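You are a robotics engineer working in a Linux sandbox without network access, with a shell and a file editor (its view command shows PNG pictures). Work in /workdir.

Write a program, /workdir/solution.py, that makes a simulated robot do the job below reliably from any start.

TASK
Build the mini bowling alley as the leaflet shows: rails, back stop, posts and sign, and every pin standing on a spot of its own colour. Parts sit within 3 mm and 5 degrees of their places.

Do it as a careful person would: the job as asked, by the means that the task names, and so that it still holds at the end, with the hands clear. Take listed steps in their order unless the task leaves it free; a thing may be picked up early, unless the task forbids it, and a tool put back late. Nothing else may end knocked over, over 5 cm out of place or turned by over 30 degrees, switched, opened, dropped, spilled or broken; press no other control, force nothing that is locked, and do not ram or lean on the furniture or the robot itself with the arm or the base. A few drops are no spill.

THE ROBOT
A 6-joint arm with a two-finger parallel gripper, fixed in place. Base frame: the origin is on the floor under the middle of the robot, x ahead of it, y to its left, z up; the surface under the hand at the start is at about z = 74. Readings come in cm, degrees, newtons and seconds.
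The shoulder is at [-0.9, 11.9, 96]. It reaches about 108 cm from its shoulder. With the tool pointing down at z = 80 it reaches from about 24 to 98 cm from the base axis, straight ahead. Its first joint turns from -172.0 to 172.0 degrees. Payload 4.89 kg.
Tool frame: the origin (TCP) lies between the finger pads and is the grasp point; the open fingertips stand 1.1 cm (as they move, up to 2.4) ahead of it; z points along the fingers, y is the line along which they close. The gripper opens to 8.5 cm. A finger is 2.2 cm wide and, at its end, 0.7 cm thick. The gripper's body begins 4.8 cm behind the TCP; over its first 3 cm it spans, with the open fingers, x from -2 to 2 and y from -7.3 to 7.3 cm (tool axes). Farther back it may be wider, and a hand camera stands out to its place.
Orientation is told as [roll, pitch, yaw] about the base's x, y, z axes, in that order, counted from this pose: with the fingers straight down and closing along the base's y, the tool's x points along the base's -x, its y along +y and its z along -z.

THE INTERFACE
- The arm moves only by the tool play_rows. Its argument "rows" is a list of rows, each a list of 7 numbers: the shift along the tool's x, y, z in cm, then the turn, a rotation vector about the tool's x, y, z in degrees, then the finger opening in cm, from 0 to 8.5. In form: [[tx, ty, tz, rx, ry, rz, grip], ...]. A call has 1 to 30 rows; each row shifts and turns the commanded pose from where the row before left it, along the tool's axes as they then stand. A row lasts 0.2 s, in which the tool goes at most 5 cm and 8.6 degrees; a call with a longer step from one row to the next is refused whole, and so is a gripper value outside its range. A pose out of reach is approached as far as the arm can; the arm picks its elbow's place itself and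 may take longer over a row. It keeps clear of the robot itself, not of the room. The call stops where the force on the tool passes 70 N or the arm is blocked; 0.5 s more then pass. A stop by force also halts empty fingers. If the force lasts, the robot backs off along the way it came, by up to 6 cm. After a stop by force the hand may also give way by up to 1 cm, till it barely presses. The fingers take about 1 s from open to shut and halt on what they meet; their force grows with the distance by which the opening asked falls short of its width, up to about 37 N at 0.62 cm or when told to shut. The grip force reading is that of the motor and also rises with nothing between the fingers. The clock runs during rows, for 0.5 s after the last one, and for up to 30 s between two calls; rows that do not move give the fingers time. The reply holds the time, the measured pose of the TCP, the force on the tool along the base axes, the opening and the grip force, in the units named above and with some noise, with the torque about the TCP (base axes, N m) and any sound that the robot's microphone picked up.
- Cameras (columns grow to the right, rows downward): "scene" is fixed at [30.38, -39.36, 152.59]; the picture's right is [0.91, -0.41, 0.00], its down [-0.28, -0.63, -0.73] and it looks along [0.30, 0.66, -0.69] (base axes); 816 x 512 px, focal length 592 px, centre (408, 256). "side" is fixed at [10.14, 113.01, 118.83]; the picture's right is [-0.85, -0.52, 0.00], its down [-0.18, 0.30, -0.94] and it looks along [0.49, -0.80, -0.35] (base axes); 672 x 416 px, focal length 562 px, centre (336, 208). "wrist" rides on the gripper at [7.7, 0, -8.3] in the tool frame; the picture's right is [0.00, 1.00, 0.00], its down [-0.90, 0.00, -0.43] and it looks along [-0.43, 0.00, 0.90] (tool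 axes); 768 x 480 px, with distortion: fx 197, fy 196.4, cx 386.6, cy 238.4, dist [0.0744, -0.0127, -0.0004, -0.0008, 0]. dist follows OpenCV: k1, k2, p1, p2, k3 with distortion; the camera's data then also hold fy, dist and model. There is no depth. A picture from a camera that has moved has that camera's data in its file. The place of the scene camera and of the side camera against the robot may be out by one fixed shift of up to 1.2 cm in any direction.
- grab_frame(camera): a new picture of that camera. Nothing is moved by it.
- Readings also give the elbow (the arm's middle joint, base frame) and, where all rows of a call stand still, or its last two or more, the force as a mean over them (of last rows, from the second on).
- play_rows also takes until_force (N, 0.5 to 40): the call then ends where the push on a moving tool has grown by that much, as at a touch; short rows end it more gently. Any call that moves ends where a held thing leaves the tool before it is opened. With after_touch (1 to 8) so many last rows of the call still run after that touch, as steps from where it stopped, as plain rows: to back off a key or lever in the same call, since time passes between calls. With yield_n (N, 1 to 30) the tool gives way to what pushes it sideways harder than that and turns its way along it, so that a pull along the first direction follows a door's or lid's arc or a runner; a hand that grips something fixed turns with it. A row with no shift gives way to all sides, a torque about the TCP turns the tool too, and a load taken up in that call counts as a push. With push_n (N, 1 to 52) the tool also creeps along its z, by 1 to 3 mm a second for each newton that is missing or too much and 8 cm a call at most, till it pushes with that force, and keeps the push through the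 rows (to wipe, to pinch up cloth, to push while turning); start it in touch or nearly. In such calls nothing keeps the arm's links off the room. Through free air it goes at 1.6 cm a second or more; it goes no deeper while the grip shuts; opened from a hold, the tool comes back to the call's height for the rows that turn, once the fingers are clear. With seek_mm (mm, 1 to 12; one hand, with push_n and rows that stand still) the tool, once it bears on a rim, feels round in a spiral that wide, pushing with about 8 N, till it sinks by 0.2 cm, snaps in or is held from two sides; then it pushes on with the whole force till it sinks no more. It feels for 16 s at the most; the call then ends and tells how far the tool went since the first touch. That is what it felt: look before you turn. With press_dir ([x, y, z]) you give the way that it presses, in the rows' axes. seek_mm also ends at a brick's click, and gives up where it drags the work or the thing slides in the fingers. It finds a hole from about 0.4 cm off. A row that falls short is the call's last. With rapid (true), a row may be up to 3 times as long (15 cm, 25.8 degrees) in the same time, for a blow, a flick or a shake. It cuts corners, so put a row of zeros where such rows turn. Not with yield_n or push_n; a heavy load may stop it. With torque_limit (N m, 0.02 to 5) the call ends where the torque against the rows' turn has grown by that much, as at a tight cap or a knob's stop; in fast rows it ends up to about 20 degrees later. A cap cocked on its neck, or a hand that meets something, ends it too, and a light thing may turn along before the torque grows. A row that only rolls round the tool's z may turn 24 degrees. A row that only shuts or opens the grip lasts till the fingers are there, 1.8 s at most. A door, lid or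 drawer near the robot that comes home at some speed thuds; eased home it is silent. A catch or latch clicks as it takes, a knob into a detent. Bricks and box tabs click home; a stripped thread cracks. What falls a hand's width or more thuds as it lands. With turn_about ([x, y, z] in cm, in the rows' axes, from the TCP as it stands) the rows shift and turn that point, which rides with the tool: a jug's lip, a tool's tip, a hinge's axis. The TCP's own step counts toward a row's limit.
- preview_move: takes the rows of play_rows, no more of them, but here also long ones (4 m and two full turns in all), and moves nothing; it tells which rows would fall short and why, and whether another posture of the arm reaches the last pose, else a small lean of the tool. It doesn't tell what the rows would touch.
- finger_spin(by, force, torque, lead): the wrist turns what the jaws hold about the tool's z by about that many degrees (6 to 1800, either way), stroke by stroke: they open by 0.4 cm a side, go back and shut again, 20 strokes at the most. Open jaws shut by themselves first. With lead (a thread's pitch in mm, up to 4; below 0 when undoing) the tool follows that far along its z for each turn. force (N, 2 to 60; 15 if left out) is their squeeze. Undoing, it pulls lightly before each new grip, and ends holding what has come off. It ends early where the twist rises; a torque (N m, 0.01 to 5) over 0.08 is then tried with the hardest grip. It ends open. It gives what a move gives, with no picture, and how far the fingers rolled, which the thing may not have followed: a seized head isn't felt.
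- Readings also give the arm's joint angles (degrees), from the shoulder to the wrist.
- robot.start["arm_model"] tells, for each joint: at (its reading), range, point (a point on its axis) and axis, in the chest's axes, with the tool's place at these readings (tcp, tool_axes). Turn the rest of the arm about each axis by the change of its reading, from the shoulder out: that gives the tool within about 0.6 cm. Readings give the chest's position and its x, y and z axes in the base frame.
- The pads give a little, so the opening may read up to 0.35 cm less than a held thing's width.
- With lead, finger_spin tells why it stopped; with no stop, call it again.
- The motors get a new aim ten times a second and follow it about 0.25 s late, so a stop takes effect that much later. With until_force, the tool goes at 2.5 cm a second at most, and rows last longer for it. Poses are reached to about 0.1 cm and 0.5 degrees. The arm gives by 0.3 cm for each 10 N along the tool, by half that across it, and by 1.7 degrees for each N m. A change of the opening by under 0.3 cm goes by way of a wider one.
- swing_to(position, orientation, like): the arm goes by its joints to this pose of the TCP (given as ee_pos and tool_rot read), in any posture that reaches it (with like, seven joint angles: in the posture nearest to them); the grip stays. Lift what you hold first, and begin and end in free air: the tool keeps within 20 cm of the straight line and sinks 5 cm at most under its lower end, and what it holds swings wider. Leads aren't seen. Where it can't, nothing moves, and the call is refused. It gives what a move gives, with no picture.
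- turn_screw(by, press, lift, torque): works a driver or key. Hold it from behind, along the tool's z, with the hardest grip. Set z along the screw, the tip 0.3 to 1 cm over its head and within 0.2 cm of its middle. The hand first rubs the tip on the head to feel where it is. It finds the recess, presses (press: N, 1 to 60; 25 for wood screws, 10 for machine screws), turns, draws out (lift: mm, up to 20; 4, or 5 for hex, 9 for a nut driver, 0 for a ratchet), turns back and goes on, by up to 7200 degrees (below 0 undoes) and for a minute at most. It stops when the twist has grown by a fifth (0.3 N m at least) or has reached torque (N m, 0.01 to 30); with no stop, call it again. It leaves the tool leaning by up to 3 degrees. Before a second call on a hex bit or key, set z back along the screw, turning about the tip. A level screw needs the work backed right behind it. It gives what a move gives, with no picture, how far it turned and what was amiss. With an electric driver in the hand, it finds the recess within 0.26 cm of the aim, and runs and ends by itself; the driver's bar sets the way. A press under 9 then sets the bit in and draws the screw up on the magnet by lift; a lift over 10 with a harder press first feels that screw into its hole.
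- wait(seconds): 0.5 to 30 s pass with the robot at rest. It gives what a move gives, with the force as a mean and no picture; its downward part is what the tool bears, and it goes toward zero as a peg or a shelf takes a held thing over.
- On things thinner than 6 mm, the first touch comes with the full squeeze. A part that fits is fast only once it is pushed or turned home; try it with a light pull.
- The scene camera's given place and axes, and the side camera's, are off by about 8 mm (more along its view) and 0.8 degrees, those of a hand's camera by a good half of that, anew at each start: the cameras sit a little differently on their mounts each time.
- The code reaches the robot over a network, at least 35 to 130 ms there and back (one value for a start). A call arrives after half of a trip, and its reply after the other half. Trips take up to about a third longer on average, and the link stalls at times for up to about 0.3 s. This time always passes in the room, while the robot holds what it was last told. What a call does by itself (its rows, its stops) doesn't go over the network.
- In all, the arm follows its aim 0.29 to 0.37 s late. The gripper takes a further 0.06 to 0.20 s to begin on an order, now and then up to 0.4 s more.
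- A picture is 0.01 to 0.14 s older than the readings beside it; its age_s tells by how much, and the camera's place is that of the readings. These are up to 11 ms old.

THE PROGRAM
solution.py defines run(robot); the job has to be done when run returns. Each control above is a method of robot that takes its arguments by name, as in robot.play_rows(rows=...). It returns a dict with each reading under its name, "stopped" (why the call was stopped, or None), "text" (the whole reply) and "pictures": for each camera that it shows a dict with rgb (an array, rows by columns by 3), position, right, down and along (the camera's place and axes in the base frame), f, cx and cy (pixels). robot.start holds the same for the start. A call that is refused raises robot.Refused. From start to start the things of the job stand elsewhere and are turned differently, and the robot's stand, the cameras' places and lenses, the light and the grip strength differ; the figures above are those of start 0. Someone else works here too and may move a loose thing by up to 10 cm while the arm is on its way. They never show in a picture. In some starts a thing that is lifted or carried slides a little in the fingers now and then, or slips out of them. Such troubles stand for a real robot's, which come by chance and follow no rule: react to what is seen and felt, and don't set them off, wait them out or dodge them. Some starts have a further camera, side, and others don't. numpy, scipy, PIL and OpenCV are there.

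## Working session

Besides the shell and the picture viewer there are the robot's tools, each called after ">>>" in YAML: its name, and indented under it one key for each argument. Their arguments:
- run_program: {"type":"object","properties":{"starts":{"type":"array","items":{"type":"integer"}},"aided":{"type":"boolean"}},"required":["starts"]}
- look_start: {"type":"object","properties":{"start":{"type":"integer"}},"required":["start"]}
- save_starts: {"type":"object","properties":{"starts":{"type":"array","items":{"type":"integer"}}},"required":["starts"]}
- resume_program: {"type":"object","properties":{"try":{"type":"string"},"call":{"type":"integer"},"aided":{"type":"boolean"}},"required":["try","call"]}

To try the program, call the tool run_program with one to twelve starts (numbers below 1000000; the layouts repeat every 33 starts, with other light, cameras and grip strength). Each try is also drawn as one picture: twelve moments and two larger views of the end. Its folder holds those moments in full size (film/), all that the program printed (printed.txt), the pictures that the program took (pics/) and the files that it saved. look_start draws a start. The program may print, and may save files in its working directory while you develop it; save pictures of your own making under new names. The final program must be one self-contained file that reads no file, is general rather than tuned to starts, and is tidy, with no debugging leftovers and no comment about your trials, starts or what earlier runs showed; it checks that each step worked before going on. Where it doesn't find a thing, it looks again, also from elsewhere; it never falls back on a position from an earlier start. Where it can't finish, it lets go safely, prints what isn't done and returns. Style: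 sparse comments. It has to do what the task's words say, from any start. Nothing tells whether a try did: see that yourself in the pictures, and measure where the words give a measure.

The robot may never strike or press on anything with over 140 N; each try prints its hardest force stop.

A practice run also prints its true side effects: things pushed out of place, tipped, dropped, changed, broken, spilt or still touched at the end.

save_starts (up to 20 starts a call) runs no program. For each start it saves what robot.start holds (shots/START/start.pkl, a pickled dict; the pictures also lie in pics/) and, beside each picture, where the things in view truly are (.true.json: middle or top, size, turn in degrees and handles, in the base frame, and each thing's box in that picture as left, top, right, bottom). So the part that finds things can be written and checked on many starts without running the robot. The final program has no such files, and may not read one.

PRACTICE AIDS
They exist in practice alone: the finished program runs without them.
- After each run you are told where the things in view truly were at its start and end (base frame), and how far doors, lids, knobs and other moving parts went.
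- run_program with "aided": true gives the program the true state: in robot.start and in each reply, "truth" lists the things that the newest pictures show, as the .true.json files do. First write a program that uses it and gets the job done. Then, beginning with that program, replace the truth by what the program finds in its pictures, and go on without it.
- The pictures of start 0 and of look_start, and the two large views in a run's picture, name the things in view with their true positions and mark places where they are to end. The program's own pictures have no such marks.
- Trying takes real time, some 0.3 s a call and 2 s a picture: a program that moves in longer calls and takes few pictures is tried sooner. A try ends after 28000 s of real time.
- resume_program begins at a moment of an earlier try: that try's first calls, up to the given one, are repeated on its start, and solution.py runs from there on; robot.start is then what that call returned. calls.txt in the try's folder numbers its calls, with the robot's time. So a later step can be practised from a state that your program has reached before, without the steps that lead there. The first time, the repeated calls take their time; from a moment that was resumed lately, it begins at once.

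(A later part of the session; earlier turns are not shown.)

```bash
cd /workdir && ls && wc -l p/*.py && cat p/10_base.py
```

```text
ba1.py
ba2.py
build.py
cal5.npy
caps.npy
col.py
col2.py
common.py
core.py
dev
ed.py
g1.py
g2.py
g3.py
geo.py
lg.sh
mount4.npy
off.py
or1.py
p
pics
runs
shots
solution.py
src
start0
t1.py
t10.py
t11.py
t12.py
t13.py
t14.py
t15.py
t16.py
t17.py
t18.py
t19.py
t2.py
t20.py
t21.py
t22.py
t23.py
t24.py
t25.py
t3.py
t4.py
t5.py
t6.py
t7.py
t8.py
t9.py
tab.py
tab2.py
tri.py
v
  295 p/10_base.py
  153 p/20_arm.py
   80 p/30_lane.py
  321 p/40_parts.py
  177 p/50_find.py
  127 p/60_room.py
  537 p/70_job.py
 1690 total
"""Builds the mini bowling alley: rails, back stop, posts, sign, then the pins from the rear row to the front.

Lengths are in cm and angles in degrees. The lane's frame lies in the middle of the board's face, with y toward the
foul line and z up.
"""
import itertools

import cv2
import numpy as np
from scipy.ndimage import uniform_filter1d
from scipy.optimize import least_squares
from scipy.spatial.transform import Rotation

X, Y, Z = np.eye(3)
TABLE, MAT = 74.0, 74.9
ROWS = ('blue', 'green', 'yellow', 'red')


class Trouble(Exception):
    """A step that could not be done."""


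# ---------------------------------------------------------------- geometry

def unit(v):
    v = np.asarray(v, float)
    return v / np.maximum(np.linalg.norm(v, axis=-1, keepdims=True), 1e-9)


def norm(v):
    return np.linalg.norm(v, axis=-1)


def turn(rotvec):
    return Rotation.from_rotvec(np.array(rotvec, float), degrees=True).as_matrix()


def rotvec_of(R):
    return Rotation.from_matrix(R).as_rotvec(degrees=True)


def heading(angle):
    a = np.radians(angle)
    return np.stack([np.cos(a), np.sin(a), np.zeros_like(a)], -1)


def bearing(v):
    return np.degrees(np.arctan2(v[..., 1], v[..., 0]))


def angle_between(a, b):
    return np.degrees(np.arccos(np.clip(unit(a) @ unit(b), -1, 1)))


def wrapped(angle):
    return (angle + 180) % 360 - 180


def axes(z, x):
    """The rotation with this z axis whose x axis is nearest to x."""
    z = unit(z)
    y = unit(np.cross(z, x))
    return np.stack([np.cross(y, z), y, z], -1)


def swing(a, b):
    """The shortest rotation vector that takes direction a to b."""
    return unit(np.cross(a, b)) * angle_between(a, b)


def grid(*ranges):
    return np.stack(np.meshgrid(*ranges, indexing='ij'), -1)


class Pose:
    def __init__(self, p=(0, 0, 0), R=np.eye(3)):
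        self.p, self.R = np.array(p, float), np.array(R, float)
        self.x, self.y, self.z = self.R.T

    def __matmul__(self, other):
        return Pose(self.at(other.p), self.R @ other.R)

    def at(self, local):
        return self.p + np.asarray(local, float) @ self.R.T

    def local(self, world):
        return (np.asarray(world, float) - self.p) @ self.R

    def inverse(self):
        return Pose(-self.p @ self.R, self.R.T)

    def moved(self, shift):
        return Pose(self.p + shift, self.R)

    def varied(self, v):
        return self @ Pose(v[:3], turn(v[3:6]))


# ---------------------------------------------------------------- pictures

class View:
    """A picture with its lens and its place."""

    def __init__(self, picture):
        self.rgb = picture['rgb'].astype(np.float32)
        R = np.array([picture['right'], picture['down'], picture['along']], float).T
        self.pose = Pose(picture['position'], Rotation.from_matrix(R).as_matrix())
        self.focal = np.array([picture['f'], picture.get('fy', picture['f'])], float)
        self.centre = np.array([picture['cx'], picture['cy']], float)
        self.dist = np.array(picture.get('dist', np.zeros(5)), float)
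        self.clear = np.zeros(self.rgb.shape[:2], np.float32)
        self.clear[3:-3, 3:-3] = 1
        self.tool = None
        self._chroma, self._paints = None, {}

    def pixel(self, points):
        q = self.pose.local(points)
        depth = np.maximum(q[..., 2], 1e-2)
        x, y = q[..., 0] / depth, q[..., 1] / depth
        k1, k2, p1, p2, k3 = self.dist
        r2 = np.minimum(x * x + y * y, 5.0)
        gain = 1 + r2 * (k1 + r2 * (k2 + r2 * k3))
        xy = np.clip(x * y, -5, 5)
        return np.stack([x * gain + 2 * p1 * xy + p2 * (r2 + 2 * np.minimum(x * x, 5)),
                         y * gain + 2 * p2 * xy + p1 * (r2 + 2 * np.minimum(y * y, 5))], -1) * self.focal + self.centre

    def ray(self, pixels):
        pixels = np.asarray(pixels, float)
        K = np.array([[self.focal[0], 0, self.centre[0]], [0, self.focal[1], self.centre[1]], [0, 0, 1]])
        flat = cv2.undistortPointsIter(pixels.reshape(-1, 1, 2), K, self.dist, None, None, (3, 30, 1e-7))
        flat = flat.reshape(pixels.shape)
        return unit(np.concatenate([flat, np.ones_like(flat[..., :1])], -1)) @ self.pose.R.T

    def sample(self, image, points):
        return sample(image, self.pixel(points))

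    def sees(self, points):
        return self.sample(self.clear, points) > 0.99

    @property
    def chroma(self):
        """Log ratios of red and of blue to green, with the colour cast taken out."""
        if self._chroma is None:
            f = np.log(cv2.GaussianBlur(self.rgb, (0, 0), 0.7) + 4)
            c = f[..., [0, 2]] - f[..., [1]]
            pale = (self.clear > 0) & (f[..., 1] > 4.2) & (np.abs(c[..., 0] - c[..., 1] + 0.03) < 0.22) \
                & (np.abs(c).max(-1) < 0.3)
            self._chroma = c - (np.median(c[pale], 0) if pale.sum() > 500 else np.float32(0.07))
        return self._chroma

    def strength(self, colour):
        """How strongly each pixel has this colour: about 1 on the paint itself, about 0 or less elsewhere."""
        u, v = self.chroma[..., 0], self.chroma[..., 1]
        if colour == 'red':
            return u - np.abs(v)
        if colour == 'yellow':
            return -v - 1.6 * np.abs(u - 0.1)
        if colour == 'green':
            return 1.5 * np.minimum(-u, -v)
        if colour == 'blue':
            return 1.5 * np.minimum(-u, v)
        if colour == 'teal':
            return -u - 2 * np.abs(v)
        return 2.5 * np.minimum(u, -v) - 2.5 * np.maximum(np.abs(u + v) - 0.3, 0)

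    def paint(self, colour):
        if colour not in self._paints:
            self._paints[colour] = np.clip((self.strength(colour) - 0.25) / 0.3, 0, 1)
        return self._paints[colour]

    def open_to(self, colour):
        """Where neither the hand nor paint of another colour may hide a thing of this colour."""
        return self.clear * (1 - np.max([self.paint(other) for other in ROWS if other != colour], 0))

    def speckle(self):
        """Marks fine two-way texture, such as the flutes in a cardboard edge."""
        corners = np.sqrt(np.abs(cv2.cornerMinEigenVal(cv2.GaussianBlur(np.log(self.rgb[..., 0] + 12), (0, 0), 0.5), 5)))
        floor = 2 * np.median(corners)
        return np.clip((corners - floor) / (floor + 0.03), 0, 1)

    def straight_map(self):
        """For each pixel of a picture without distortion, its place in this one."""
        rows, columns = self.clear.shape
        flat = (grid(np.arange(rows), np.arange(columns))[..., ::-1] - self.centre) / self.focal
        return self.pixel(self.pose.at(np.dstack([flat, np.ones((rows, columns))]))).astype(np.float32)


class Volume:
    """The mean, over the views that see it, of some picture's value at each cell over a patch of the table."""
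    CELL = 0.4

    def __init__(self, views, value, frame, size, weight=lambda view: view.clear):
        self.frame = frame.moved(-frame.R @ [size[0] / 2, size[1] / 2, 0] - frame.p[2] * Z)
        self.shape = tuple(int(side / self.CELL) for side in size)
        straight = views[0].straight_map()
        self.images = [(view, cv2.remap(np.dstack([value(view) * weight(view), weight(view)]), straight, None,
                                        cv2.INTER_LINEAR)) for view in views]
        self.levels, self.quorum = {}, min(2.5, 0.7 * len(views))

    def level(self, z):
        key = int(round(z / self.CELL))
        if key not in self.levels:
            total = np.zeros(self.shape + (2,), np.float32)
            for view, image in self.images:
                H = view.pose.R.T @ np.c_[self.frame.y * self.CELL, self.frame.x * self.CELL,
                                          self.frame.at(key * self.CELL * Z) - view.pose.p]
                if view.pose.p[2] > z + 3:
                    H[:2] = H[:2] * view.focal[:, None] + view.centre[:, None] * H[2]
                    total += cv2.warpPerspective(image, H, self.shape[::-1], flags=cv2.INTER_LINEAR | cv2.WARP_INVERSE_MAP)
            self.levels[key] = total[..., 0] / np.maximum(total[..., 1], self.quorum)
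        return self.levels[key]

    def search(self, points, weights, angles, heights, least, apart=2.0):
        """Yields (score, pose) where the weighted points of a model score at least `least`, the best first."""
        pad = int(norm(points[:, :2]).max() / self.CELL) + 2
        poses = [Pose(height * Z, turn(angle * Z)) for height in heights for angle in angles]
        padded, best, which = {}, np.full(self.shape, -1, np.float32), np.zeros(self.shape, int)
        for index, pose in enumerate(poses):
            score = np.zeros(self.shape, np.float32)
            for (i, j, k), weight in zip(np.round(pose.at(points) / self.CELL).astype(int) + [pad, pad, 0], weights):
                if k not in padded:
                    padded[k] = np.pad(self.level(k * self.CELL), pad)
                score = cv2.scaleAdd(padded[k][i:i + self.shape[0], j:j + self.shape[1]], float(weight), score)
            which[score > best] = index
            best = np.maximum(best, score)
        while best.max() >= least:
            cell = peak(best)
            pose = poses[which[cell]].moved(np.r_[cell, 0] * self.CELL)
            yield float(best[cell]), self.frame @ pose
            for x, y, _ in np.round(pose.at(np.r_[points[weights > 0], [[0, 0, 0]]]) / self.CELL).astype(int):
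                cv2.circle(best, (int(y), int(x)), int(apart / self.CELL), -1, -1)


def sample(image, pixels):
    flat = np.clip(pixels, -1e4, 1e4).reshape(-1, 2).astype(np.float32)
    padded = np.zeros(((len(flat) // 1024 + 1) * 1024, 2), np.float32)
    padded[:len(flat)] = flat
    values = cv2.remap(image, padded.reshape(-1, 1024, 2), None, cv2.INTER_LINEAR)
    return values.reshape(-1, *image.shape[2:])[:len(flat)].reshape(pixels.shape[:-1] + image.shape[2:])


def disc(radius):
    r = int(np.ceil(radius))
    return (norm(grid(np.arange(-r, r + 1), np.arange(-r, r + 1))) <= radius).astype(np.float32)


def shifted(image, by):
    """The image as seen from cells that lie `by` farther on."""
    return cv2.warpAffine(image, np.float32([[1, 0, -by[1]], [0, 1, -by[0]]]), image.shape[1::-1])


def peak(scores):
    return np.unravel_index(np.argmax(scores), scores.shape)


def robust_solve(design, target, scale, prior, start):
    """Least squares that shrugs off outliers; `prior` is how far each unknown, begun at `start`, may stray."""
    weight = np.ones(len(target))
    for spread in scale * np.array([4, 2, 1, 1]):
        A = np.r_[design * weight[:, None] / scale, np.diag(1 / np.asarray(prior, float))]
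        v = np.linalg.lstsq(A, np.r_[target * weight / scale, -np.asarray(start) / prior], rcond=None)[0]
        weight = 1 / np.sqrt(1 + ((design @ v - target) / spread) ** 2)
    return v, np.abs(design @ v - target)


def meet(origins, rays):
    """The point nearest to these rays, and its distance from each."""
    across = np.eye(3) - rays[:, :, None] * rays[:, None, :]
    point = np.linalg.lstsq(across.sum(0), np.einsum('nij,nj->i', across, origins), rcond=None)[0]
    return point, norm(np.cross(point - origins, rays))


def find_circle(view, centre, radius, spans, least=0.7):
    """The middle of a level disc near `centre`, at the same height, or None."""
    ring = heading(np.arange(0, 360, 7.5))
    design = np.c_[ring[:, :2], np.ones(len(ring))]
    centre = np.array(centre, float)
    for span in spans:
        radii = np.linspace(radius - span, radius + span, 31)
        pixels = view.pixel(centre + ring[:, None] * radii[:, None])
        if sample(view.clear, pixels).min() < 0.99:
            return None
        colours = sample(view.rgb, pixels)
        inner, outer = np.median(colours[:, :4].mean(1), 0), colours[:, -4:].mean(1, keepdims=True)
        contrast = norm(inner - outer)
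        inside = np.clip(((colours - outer) * (inner - outer)).sum(-1) / (contrast ** 2 + 1), -0.1, 1.1)
        edge = radii[0] + (inside.sum(1) - 0.5) * (radii[1] - radii[0])
        weight = usable = (contrast[:, 0] > 18).astype(float)
        for _ in range(5):
            fit = np.linalg.lstsq(np.r_[design * weight[:, None], [Z]], np.r_[edge * weight, radius], rcond=None)[0]
            miss = np.abs(design @ fit - edge)
            weight = usable / np.sqrt(1 + (miss / 0.03) ** 2)
        centre[:2] += fit[:2]
    find_circle.last = fit[2], np.mean(usable * (miss < 0.07))
    return centre if np.mean(usable * (miss < 0.07)) > least and abs(fit[2] - radius) < 0.1 else None
```

```bash
cd /workdir && cat p/40_parts.py
```

```text
# ---------------------------------------------------------------- the parts

class Solid:
    """A box, rounded by a radius, that the hand keeps clear of."""

    def __init__(self, pose, low, high, radius=0.0):
        low, high = np.array(low, float), np.array(high, float)
        self.pose, self.half, self.radius = pose @ Pose((low + high) / 2), (high - low) / 2, radius

    def distance(self, points):
        q = np.abs(self.pose.local(points)) - self.half
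        return norm(np.maximum(q, 0)) + np.minimum(q.max(-1), 0) - self.radius


def nudge(pose, pivot, v):
    """The pose shifted by v[:3] and turned by v[3:6] about `pivot`, all in its own axes."""
    return pose @ Pose(pivot + v[:3], turn(v[3:6])) @ Pose(-pivot)


def motion_rows(points, normals, pivot):
    """How far points move along their normals with each part of a nudge."""
    return np.c_[normals, np.radians(np.cross(points - pivot, normals))]


class Rod:
    """A turned part. Its frame lies in the middle of its foot, with z along its axis."""

    def __init__(self, name, colour, outline, grip_at, proof, stripes=(-1, -1)):
        self.name, self.colour, self.grip_at, self.proof, self.stripes = name, colour, grip_at, proof, stripes
        self.outline = np.array(outline, float)
        held = self.width(grip_at)
        self.gauge, self.opening = (held - 0.35, held + 0.4), held + 1.8
        self.length, self.radius = self.outline[-1, 1], self.outline[:, 0].max()
        edges = np.diff(self.outline, axis=0)
        slopes = bearing(edges) - 90
        rings = []
        for start, edge, slope, after in zip(self.outline, edges, slopes, np.r_[slopes[1:], 90]):
            rings += [(*(start + t * edge), slope) for t in np.linspace(0, 1, int(norm(edge) / 0.3) + 2)]
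            rings += [(*(start + edge), a) for a in np.arange(slope, after, 12)[1:]]
        r, h, slope = (column[:, None, None] for column in np.array(rings).T)
        around = heading(np.arange(0, 360, 7.5))
        self.skin = r * around + h * Z
        self.normals = np.cos(np.radians(slope)) * around + np.sin(np.radians(slope)) * Z

    def width(self, h):
        return 2 * np.interp(h, self.outline[1:-1, 1], self.outline[1:-1, 0])

    def plain(self, h):
        return (h < self.stripes[0]) | (h > self.stripes[1])

    def grip(self, tilt):
        """The tool's pose in the part's frame, for a hand that leans this far from its axis."""
        R = turn(tilt * Y) @ axes(-Z, X)
        depth = max(1.6 * np.cos(np.radians(tilt)), 1.1)
        return Pose(self.grip_at * Z - (fingertip(0) - depth) * R[:, 2], R)

    def balls(self):
        h = np.linspace(0.6 * self.radius, self.length - 0.5, 9)
        return np.c_[0 * h, 0 * h, h, np.maximum(self.width(h), self.width(h + 1)) / 2]

    def solids(self, pose):
        body = self.outline[self.outline[:, 0] > 0.9 * self.radius, 1].max()
        top = self.width(self.length - 0.6) / 2
        return [Solid(pose, 0.5 * self.radius * Z, (body - 0.4) * Z, self.radius),
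                Solid(pose, (body - 0.4) * Z, (self.length - 0.4) * Z, top + 0.05)]

    def edges(self, view, pose, span):
        """The outline's points in sight, their normals, how far out from them an edge shows, and if it is a clean one."""
        eye = pose.local(view.pose.p)
        facing = ((self.skin - eye) * self.normals).sum(-1) > 0
        rim = facing != np.roll(facing, 1, 1)
        rim[1:] |= facing[1:] != facing[:-1]
        rim &= self.plain(self.skin[..., 2])
        points, normals = self.skin[rim], self.normals[rim]
        keep = np.unique(np.round(view.pixel(pose.at(points)) / 2) @ [1e4, 1], return_index=True)[1]
        points, rays = points[keep], unit(points[keep] - eye)
        normals = unit(normals[keep] - rays * (normals[keep] * rays).sum(-1, keepdims=True))
        sight = points + 0.3 * normals - eye
        h = np.linspace(0, self.length, 18)
        crossings = eye + sight[:, None] * ((h - eye[2]) / (sight[:, 2:] + 1e-9))[..., None]
        outermost = (norm(crossings[..., :2]) > self.width(h) / 2).all(1)
        points, normals = points[outermost], normals[outermost]
        t = np.arange(-min(span, 0.9 * self.radius), span + 0.01, 0.04)
        pixels = view.pixel(pose.at(points[:, None] + normals[:, None] * t[:, None]))
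        paint = sample(view.paint(self.colour), pixels)
        rough = t[np.argmax(np.cumsum(paint - 0.5, 1), 1)]
        slope = (np.gradient(sample(view.rgb, pixels), axis=1) ** 2).sum(-1) + 1e-6
        slope *= np.exp(-((t - rough[:, None]) / 0.2) ** 2)
        inner = t < rough[:, None]
        clean = (inner.sum(1) > 2) & (rough < span - 0.1) & (np.abs(paint - inner).mean(1) < 0.2)
        seen = sample(view.clear, pixels).min(1) > 0.99
        return points[seen], normals[seen], (slope @ t / slope.sum(1))[seen], clean[seen]

    def all_edges(self, views, pose, span):
        return [np.concatenate(column) for column in zip(*(self.edges(view, pose, span) for view in views))]

    def fit(self, views, pose, prior, pivot=None, spans=(0.9, 0.6, 0.45)):
        """The pose near this one that best matches the outline in these views, and what share of it they confirm."""
        pivot = self.length / 2 * Z if pivot is None else pivot
        total = np.zeros(7)
        for span in spans:
            points, normals, offsets, clean = self.all_edges(views, pose, span)
            if clean.sum() < 12:
                return pose, 0.0
            design = np.c_[motion_rows(points, normals, pivot), np.ones(len(offsets))][clean]
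            v, miss = robust_solve(design, offsets[clean], 0.05, np.r_[prior, 1e-3, 0.02], total)
            pose, total[:6] = nudge(pose, pivot, v), total[:6] + v[:6]
        return pose, np.sum(miss < 0.12) / len(clean)

    def locate_held(self, view, pose, pivot, first):
        """The pose in the fingers, in which the part may have turned a little about the pads, or None."""
        pose, support = self.fit([view], pose, (0.2, 0.08, 0.03, 0.5, 2.0), pivot)
        return pose if support > 0.5 else None

    def cover(self, view, pose):
        """What share of the part's inside shows its colour, or None where too little of it is in sight."""
        h = np.linspace(0.7, self.length - 0.5, 14)
        h = h[self.plain(h), None]
        across = unit(np.cross(pose.z, pose.p - view.pose.p))
        points = np.concatenate([pose.p + h * pose.z + side * 0.3 * self.width(h) * across for side in (-1, 0, 1)])
        free = view.sample(view.open_to(self.colour), points) > 0.7
        return np.mean(view.sample(view.paint(self.colour), points[free]) > 0.5) if free.mean() > 0.35 else None

    def search(self, volume, lying, floors, least):
        h = np.linspace(0.8, self.length - 0.7, 9)
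        h = h[self.plain(h) & (lying or h > self.length - 8)]
        if lying:
            model = Pose((-self.length / 2, 0, self.radius), axes(X, Z))
            ring, angles = np.array([Y, -Y]), np.arange(0, 360, 10)
        else:
            model, ring, angles = Pose(), heading(np.arange(0, 360, 60)), [0]
        around = (h[:, None] * Z + ring[:, None] * (self.width(h)[:, None] / 2 + 0.9)).reshape(-1, 3)
        beyond = np.array([self.length + 1.0, -1.0][:1 + lying])[:, None] * Z
        points = model.at(np.r_[h[:, None] * Z, around, beyond])
        weights = np.r_[np.full(len(h), 1 / len(h)), np.full(len(around), -0.5 / len(around)), np.full(len(beyond), -0.1)]
        return [(score, pose @ model) for score, pose in
                itertools.islice(volume.search(points, weights, angles, floors, least, apart=1.7), 12)]


class Pin(Rod):
    RINGS = np.array([2.55, 3.05, 3.45, 3.8, 4.3])

    def locate_held(self, view, pose, pivot, first):
        """The pose in the fingers, told by the two white rings, or None. Small turns are left to the touch and to a later look."""
        pitches, scores = np.arange(-100, 100, 0.5), []
        for pitch in pitches:
            guess = nudge(pose, pivot, np.r_[0, 0, 0, pitch * Y])
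            around = heading(bearing(guess.local(view.pose.p)) + np.arange(-40, 41, 10))
            colours = view.sample(view.rgb, guess.at(self.radius * around + self.RINGS[:, None, None] * Z))
            white = np.log(colours.min(-1) + 8).mean(1)
            scores.append(white[1::2].min() - white[::2].mean() - np.ptp(white[::2]) / 3)
        scores = np.array(scores)
        if scores[np.abs(pitches) < 7].max() > max(0.08, 0.6 * scores.max()):
            return pose
        return nudge(pose, pivot, np.r_[0, 0, 0, pitches[np.argmax(scores)] * Y]) if scores.max() > 0.2 else None


class Panel:
    """A cardboard part. Its frame lies in the middle of its lower edge, with x along it and z up."""
    FLUTE = 0.765

    gauge, opening = (0.12, 0.8), 2.0

    def __init__(self, name, top_line, ends, travel, push, slack, grip_at=0.0, thickness=0.3):
        self.name, self.top_line, self.grip_at, self.thickness = name, np.array(top_line, float), grip_at, thickness
        self.half, self.travel, self.push, self.slack = self.top_line[-1, 0], travel, push, slack
        self.ends = np.array(ends)

    def top(self, s, w=0.0):
        s, w = np.broadcast_arrays(s, w)
        return np.stack([s, w, np.interp(s, *self.top_line.T)], -1)

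    def balls(self):
        top = self.top(np.linspace(-self.half, self.half, int(self.half) + 2))
        return np.c_[np.r_[top, top * [1, 1, 0] + 0.3 * Z], np.full(2 * len(top), self.thickness / 2 + 0.15)]

    def solids(self, pose):
        spans = zip(self.top_line, self.top_line[1:])
        return [Solid(pose, (a[0], 0, 0), (b[0], 0, max(a[1], b[1])), self.thickness / 2) for a, b in spans]

    def search(self, speckle, least):
        on = self.top(np.linspace(0.5 - self.half, self.half - 0.5, 16))
        beside = np.r_[on[::3] + 1.6 * Y, on[1::3] - 1.6 * Y]
        beyond = self.top(np.outer([-1, 1], self.half + np.array([0.9, 1.8])).ravel())
        weights = np.r_[np.full(16, 1 / 16), np.full(len(beside), -0.7 / len(beside)), np.full(4, -1 / 16)]
        angles = np.arange(0, 180 if self.top_line[0, 1] == self.top_line[-1, 1] else 360, 36 / self.half)
        return speckle.search(np.r_[on, beside, beyond], weights, angles, TABLE + np.arange(0, 2.5, 0.4), least)

    def sightings(self, view, pose, span):
        """Places along the top edge, and how far across from them the flutes show."""
        s = np.arange(self.ends[0] + 0.2, self.ends[1] - 0.2, self.FLUTE / 8)
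        w = np.arange(-span - 0.3, span + 0.31, 0.05)
        pixels = view.pixel(pose.at(self.top(s[:, None], w)))
        light = np.sqrt(sample(view.rgb, pixels)[..., 0] + 8)
        seen = cv2.erode(sample(view.clear, pixels).min(1)[:, None], np.ones((9, 1))) > 0.99
        ripple = (light - cv2.blur(light, (1, 8))) * seen * np.exp(-2j * np.pi * s / self.FLUTE)[:, None]
        found = []
        for i in range(0, len(s) - 32, 12):
            window = np.hanning(34)[1:-1] * seen[i:i + 32, 0]
            energy = np.abs(window @ ripple[i:i + 32] / 16) ** 2
            middle = np.argmax(np.convolve(energy, np.ones(7), 'same'))
            near = np.abs(w - w[middle]) < 0.33
            if window.sum() > 14 and abs(w[middle]) <= span and energy[near].mean() > 0.002 + 3 * np.median(energy[~near]):
                found.append((s[i + 16], energy[near] @ w[near] / energy[near].sum()))
        return np.reshape(found, (-1, 2)).T

    def line_up(self, view, pose, spans):
        """The pose moved across and turned to match the top edge in a view from straight over it, or None."""
        for span in spans:
            s, w = self.sightings(view, pose, span)
            if len(s) < 4:
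                return None
            v, miss = robust_solve(np.c_[np.ones(len(s)), np.radians(s)], w, 0.05, (2, 10), (0, 0))
            pose = pose.varied([0, v[0], 0, 0, 0, v[1]])
        return pose if np.median(miss) < 0.08 else None

    def end_shown(self, view, pose, end, span):
        """The point, on the line of the top edge, at which one of its ends shows, or None."""
        t = np.arange(-span - 1, span + 0.6, 0.04)
        points = pose.at(self.top(end + np.sign(end) * t[:, None], np.array([-0.4, 0.4, -0.1, 0, 0.1])))
        seen = view.sees(points).all(1)
        if not seen[t < 0.4].all():
            return None
        colours = np.sqrt(view.sample(view.rgb, points[seen]) + 8)
        beside = np.linspace(colours[:, 0], colours[:, 1], 5, axis=1)
        unlike = norm(colours[:, 2:, None] - beside[:, None]).min(2).mean(1)
        last = 24
        for _ in range(2):
            usual = np.median(unlike[max(last - 24, 0):last + 1])
            last = np.argmax(np.cumsum(np.minimum(unlike, usual) - 0.45 * usual))
        return points[last, 3] if 10 < last < len(unlike) - 6 else None

    def match_ends(self, views, pose, span, rise):
        """The pose moved along, and up by about `rise` at most, to match the ends, and how many sightings agree."""
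        normals, gaps = [], []
        for view, end in itertools.product(views, self.ends):
            point = self.end_shown(view, self.line_up(view, pose, (0.5,)) or pose, end, span)
            if point is not None:
                normals.append(unit(np.cross(pose.local(point) - pose.local(view.pose.p), Y)))
                gaps.append(normals[-1] @ (pose.local(point) - self.top(end)))
        if len(gaps) < 3:
            return pose, 0
        v, miss = robust_solve(np.array(normals)[:, ::2], np.array(gaps), 0.07, (3, rise), (0, 0))
        return pose @ Pose([v[0], 0, v[1]]), np.sum(miss < 0.2)

    def edge_points(self):
        return self.top(np.arange(*self.ends, self.FLUTE / 8)[:, None], np.array([-0.08, 0, 0.08]))

    def locate(self, views, pose):
        """The pose that matches the top edge in views from straight over it, or None."""
        pair = max(itertools.combinations(views, 2), key=lambda pair: abs((pair[0].pose.p - pair[1].pose.p) @ pose.x))
        pose, pivot = self.match_ends(views, Pose(pose.p, axes(Z, pose.x)), 2.0, 3)[0], self.top(0.0)
        frames = [self.line_up(view, pose, (0.5,)) or pose for view in pair]

        def likeness(options):
            points = nudged(self.edge_points(), pivot, options)
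            return alike(*(flutes(view, frame.at(points)) for view, frame in zip(pair, frames)))

        v, best = climb(likeness, [0], [0], np.arange(-0.55, 0.56, 0.11), np.arange(-6, 6.1, 7 / self.half))
        pose, agreeing = self.match_ends(views, nudge(frames[0], pivot, np.r_[v[:3], v[3] * Y]), 0.7, 1e-3)
        return pose if best > 0.4 and agreeing >= 3 and abs((pair[0].pose.p - pair[1].pose.p) @ pose.x) > 4 else None

    def locate_held(self, view, pose, pivot, first):
        """The pose in the fingers, or None. `first` is the view and the pose from when the part was gripped."""
        first_view, first_pose = first
        pivot = np.r_[first_pose.local(first_view.pose.p)[0], pivot[1:]]
        edge = first_pose.local((self.line_up(first_view, first_pose, (0.4,)) or first_pose).at(self.edge_points()))
        edge = edge[(np.abs(edge[:, 0, 0] - pivot[0]) < 8) & first_view.sees(first_pose.at(edge)).all(1)]
        if len(edge) < 24:
            return None
        pattern = flutes(first_view, first_pose.at(edge))

        def likeness(options):
            return alike(pattern, flutes(view, pose.at(nudged(edge, pivot, options)))) - (options / (3, 3, 30, 60)) ** 2 @ np.ones(4)

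        along = np.arange(-0.2, 0.21, 0.1)
        v, best = climb(likeness, along, (-0.04, 0, 0.04), np.arange(-0.3, 0.31, 0.1), (-1.5, 0, 1.5))
        if best < 0.8:
            v, best = climb(likeness, along, (v[1], v[1] + 0.02), np.arange(-3.6, 1.5, 0.12), np.arange(-10, 10.1, 2.5))
        return nudge(pose, pivot, np.r_[v[0], 0, v[2], 0, v[3], 0]) if best > 0.5 else None


def nudged(points, pivot, options):
    """The points for each option of a shift and a pitch."""
    return np.einsum('nij,swj->nswi', turn(options[:, 3:] * Y), points - pivot) + pivot + options[:, None, None, :3]


def flutes(view, points):
    """The fine pattern along rows of points, and where it is in sight."""
    pixels = view.pixel(points)
    light = np.sqrt(sample(view.rgb[..., 0], pixels) + 8)
    return light - uniform_filter1d(light, 8, axis=-2), uniform_filter1d(sample(view.clear, pixels), 9, axis=-2) > 0.99


def alike(a, b):
    seen = a[1] & b[1]
    both, first, second = ((p * q * seen).sum((-2, -1)) for p, q in ((a[0], b[0]), (a[0], a[0]), (b[0], b[0])))
    return both / np.sqrt(first * second + 1e-6) * (seen.mean((-2, -1)) > 0.5)


def climb(merit, *ranges):
    """The option of highest merit on a grid, refined, and its merit."""
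    options = grid(*ranges).reshape(-1, len(ranges))
    around = grid(*([0] if len(r) < 2 else (r[1] - r[0]) * np.arange(-1, 2) for r in ranges)).reshape(-1, len(ranges))
    for fineness in (0.5, 0.5, 0.25, 0.25, 0.1, 0):
        merits = merit(options)
        options = options[np.argmax(merits)] + fineness * around
    return options[0], merits.max()


PIN_OUTLINE = [(0, 0), (1.3, 0), (1.43, 0.15), (1.48, 4.0), (1.42, 4.6), (1.27, 5.2), (1.03, 5.85), (0.82, 6.4),
               (0.74, 6.85), (0.74, 7.25), (0.9, 7.27), (0.9, 8.4), (0.82, 8.5), (0, 8.5)]
PINS = {colour: Pin(colour + ' pin', colour, PIN_OUTLINE, grip_at=7.9, proof=0.35, stripes=(2.3, 4.3)) for colour in ROWS}
POST = Rod('post', 'wood', [(0, 0), (0.4, 0), (0.5, 0.15), (0.5, 13.35), (0.4, 13.5), (0, 13.5)], grip_at=10.8, proof=0.7)
RAIL = Panel('rail', [(-19.2, 6.1), (-6.7, 6.1), (2.9, 3.1), (19.2, 3.1)], ends=(-19.24, 18.6), travel=GROOVE_DEPTH,
             push=5, slack=(0.27, 0.35, 0.25), grip_at=-5.0)
BACK_STOP = Panel('back stop', [(-11.4, 8.2), (11.4, 8.2)], ends=(-10.98, 10.98), travel=5.3, push=14, slack=(0.2, 0.45, 0.25))
SIGN = Panel('sign', [(-7.8, 5.5), (7.8, 5.5)], ends=(-6.24, 6.24), travel=SLEEVE_DEPTH, push=5, slack=(0.35, 0.35, 0.4),
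             thickness=1.6)
```

```bash
cd /workdir && cat p/50_find.py
```

```text
# ---------------------------------------------------------------- finding things

class Thing:
    def __init__(self, kind, pose):
        self.kind, self.pose, self.place = kind, pose, None
        self.moves, self.rechecked = 0, False

    @property
    def balls(self):
        balls = self.kind.balls()
        return np.c_[self.pose.at(balls[:, :3]), balls[:, 3]]

    @property
    def middle(self):
        return self.balls[:, :3].mean(0)

    @property
    def upright(self):
        return self.pose.z[2] > 0.9

    @property
    def floor(self):
        return self.pose.p[2] if self.upright else self.pose.at(2 * Z)[2] - self.kind.radius

    def touches(self, other):
        if norm(self.pose.p - other.pose.p) > 30:
            return False
        balls = self.balls
        return min((solid.distance(balls[:, :3]) - balls[:, 3]).min() for solid in other.kind.solids(other.pose)) < 0.3

    def overlaps(self, other):
        return min(solid.distance(self.balls[:, :3]).min() for solid in other.kind.solids(other.pose)) < 0.2


def nearest_views(views, point, count=6):
    near = [view for view in views if view.sees(point) and norm(view.pose.p - point) < 50]
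    return sorted(near, key=lambda view: norm(view.pose.p - point))[:count]


def fit_at_rest(views, thing, leeway=0.05):
    """A rod refitted as it stands or lies on its floor, and what share of its outline the views confirm."""
    views = nearest_views(views, thing.middle)
    if not views:
        return thing.pose, 0.0
    if thing.upright:
        return thing.kind.fit(views, thing.pose, (2, 2, leeway, 5 * leeway, 5 * leeway))
    return thing.kind.fit(views, Pose(thing.pose.p, axes(thing.pose.z, Z)), (leeway, 2, 2, 20, 10 * leeway))


def has_gone(views, thing):
    covers = [thing.kind.cover(view, thing.pose) for view in nearest_views(views, thing.middle)]
    covers = [cover for cover in covers if cover is not None]
    return bool(covers) and np.percentile(covers, 70) < 0.45


def off_the_spots(view, lane, colour):
    weight = view.open_to(colour)
    for spot in lane.at(SPOTS[np.array(SPOT_COLOURS) == colour]):
        rim = spot + (SPOT_RADIUS + 0.1) * heading(np.arange(0, 360, 20))
        if view.pose.local(rim)[:, 2].min() > 2:
            cv2.fillConvexPoly(weight, np.round(view.pixel(rim)).astype(np.int32), 0)
    return weight


def search_rods(views, lane, frame, size, kind, count, others):
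    """Up to `count` rods of a kind, standing or lying in a patch of the table, apart from these other things."""
    floors = [TABLE, MAT, lane.p[2]]
    volume = Volume(views, lambda view: view.paint(kind.colour), frame, size, lambda view: off_the_spots(view, lane, kind.colour))
    guesses = kind.search(volume, False, floors, 0.4) + kind.search(volume, True, floors, 0.45)
    rivals = []
    for _, guess in sorted(guesses, key=lambda guess: -guess[0]):
        rough = Thing(kind, guess)
        if sum(support > 0.6 for support, _ in rivals) >= 4 * count \
                or any(rough.overlaps(thing) for support, thing in rivals if support > 0.6):
            continue
        poses = [guess] if rough.upright else [guess, guess @ Pose(kind.length * Z, turn(180 * X))]
        for pose, floor in itertools.product(poses, floors):
            thing = Thing(kind, pose.moved((floor - rough.floor) * Z))
            if len(nearest_views(views, thing.middle)) > 1 and abs(floor - rough.floor) < 1.5:
                thing.pose, support = fit_at_rest(views, thing)
                rivals.append((support, thing))
    found = []
    for support, thing in sorted(rivals, key=lambda rival: -rival[0]):
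        if len(found) < count and support > 0.36 and not has_gone(views, thing) \
                and not any(thing.overlaps(other) for other in found + others):
            loose, better = fit_at_rest(views, thing, leeway=0.5)
            found.append(Thing(kind, loose if better > support + 0.08 else thing.pose))
    return found


def update_pins(views, lane, frame, size, things):
    """The things, with their pins refitted, dropped where they have gone, and added to from a patch of the table."""
    sure, doubtful = [], []
    for thing in things:
        if thing.kind in PINS.values() and len(nearest_views(views, thing.middle)) > 1:
            pose, support = fit_at_rest(views, thing)
            if support < 0.4:
                doubtful += [] if has_gone(views, thing) else [thing]
                continue
            thing.pose = pose
        sure.append(thing)
    for colour, kind in PINS.items():
        lacking = SPOT_COLOURS.count(colour) - sum(thing.kind is kind for thing in sure)
        if lacking:
            found = search_rods(views, lane, frame, size, kind, lacking, sure)
            found += [thing for thing in doubtful if thing.kind is kind and not any(map(thing.overlaps, found))]
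            sure += found[:lacking]
    return sure


def find_posts(views, lane, frame, size, count, others):
    volume = Volume(views, lambda view: view.paint('wood'), frame, size)
    found = []
    for _, pose in POST.search(volume, False, [MAT, lane.p[2]], 0.55):
        if len(found) < count and not any(map(Thing(POST, pose).overlaps, found + others)):
            found.append(Thing(POST, pose))
    return found


def find_panels(speckle, kind, count, others):
    found = []
    for _, pose in itertools.islice(kind.search(speckle, 0.45), 8):
        thing = Thing(kind, pose)
        gaps = [solid.distance(thing.balls[:, :3]) for other in found + others for solid in other.kind.solids(other.pose)]
        if len(found) < count and (not gaps or np.mean(np.min(gaps, 0) < 1.5) < 0.4):
            found.append(thing)
    return found


def find_sign(views, frame, size):
    volume = Volume(views, lambda view: view.paint('teal'), frame, size)
    face = grid(np.linspace(-5.5, 5.5, 6), [0], [0.5, 1.2, 4.0, 4.7]).reshape(-1, 3)
    points = np.r_[face, face[::2] + 2 * Y, face[1::2] - 2 * Y]
    weights = np.r_[np.full(24, 1 / 24), np.full(24, -0.3 / 24)]
    for _, pose in volume.search(points, weights, np.arange(0, 180, 4), [TABLE, MAT], 0.1):
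        return [Thing(SIGN, pose)]
    return []


def surface_points(views):
    """Points in space from the features that neighbouring views share."""
    sift, features, points = cv2.SIFT_create(500), [], []
    for view in views:
        grey = cv2.cvtColor(view.rgb, cv2.COLOR_RGB2GRAY).astype(np.uint8)
        keys, looks = sift.detectAndCompute(grey, (view.clear * 255).astype(np.uint8))
        if len(keys) > 5:
            features.append((view.pose.p, view.ray([key.pt for key in keys]), looks))
    for (a, rays_a, looks_a), (b, rays_b, looks_b) in itertools.combinations(features, 2):
        for best, second in cv2.BFMatcher().knnMatch(looks_a, looks_b, k=2) if norm(a - b) < 24 else []:
            rays = np.array([rays_a[best.queryIdx], rays_b[best.trainIdx]])
            if best.distance < 0.8 * second.distance and angle_between(*rays) > 8:
                point, miss = meet(np.array([a, b]), rays)
                if miss[0] < 0.08 and (point - a) @ rays[0] > 5:
                    points.append(point)
    return np.reshape(points, (-1, 3))


def find_leaflet(views):
    """The leaflet's frame (x along its foot, y into it, z up its face) and its half width, or None."""
    points = surface_points(views)
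    points = points[(points[:, 2] > TABLE + 8) & (points[:, 2] < TABLE + 30)]
    if len(points) < 30:
        return None
    trios = points[np.random.default_rng(0).integers(len(points), size=(400, 3))]
    normals = unit(np.cross(trios[:, 1] - trios[:, 0], trios[:, 2] - trios[:, 0]))
    near = np.abs(((points - trios[:, :1]) * normals[:, None]).sum(-1)) < 0.4
    face = points[near[np.argmax(near.sum(1) * (np.abs(normals[:, 2]) < 0.8) * (norm(normals) > 0.5))]]
    if len(face) < 30:
        return None
    normal = np.linalg.svd(face - face.mean(0), full_matrices=False)[2][2]
    normal *= np.sign(normal @ (face.mean(0) - views[0].pose.p))
    along = unit(np.cross(normal, Z))
    frame = Pose(face.mean(0), axes(np.cross(along, normal), along))
    low, high = np.percentile(frame.local(face)[:, 0], [1, 99])
    return frame @ Pose([(low + high) / 2, 0, (TABLE - frame.p[2]) / frame.z[2]]), (high - low) / 2 + 2
```

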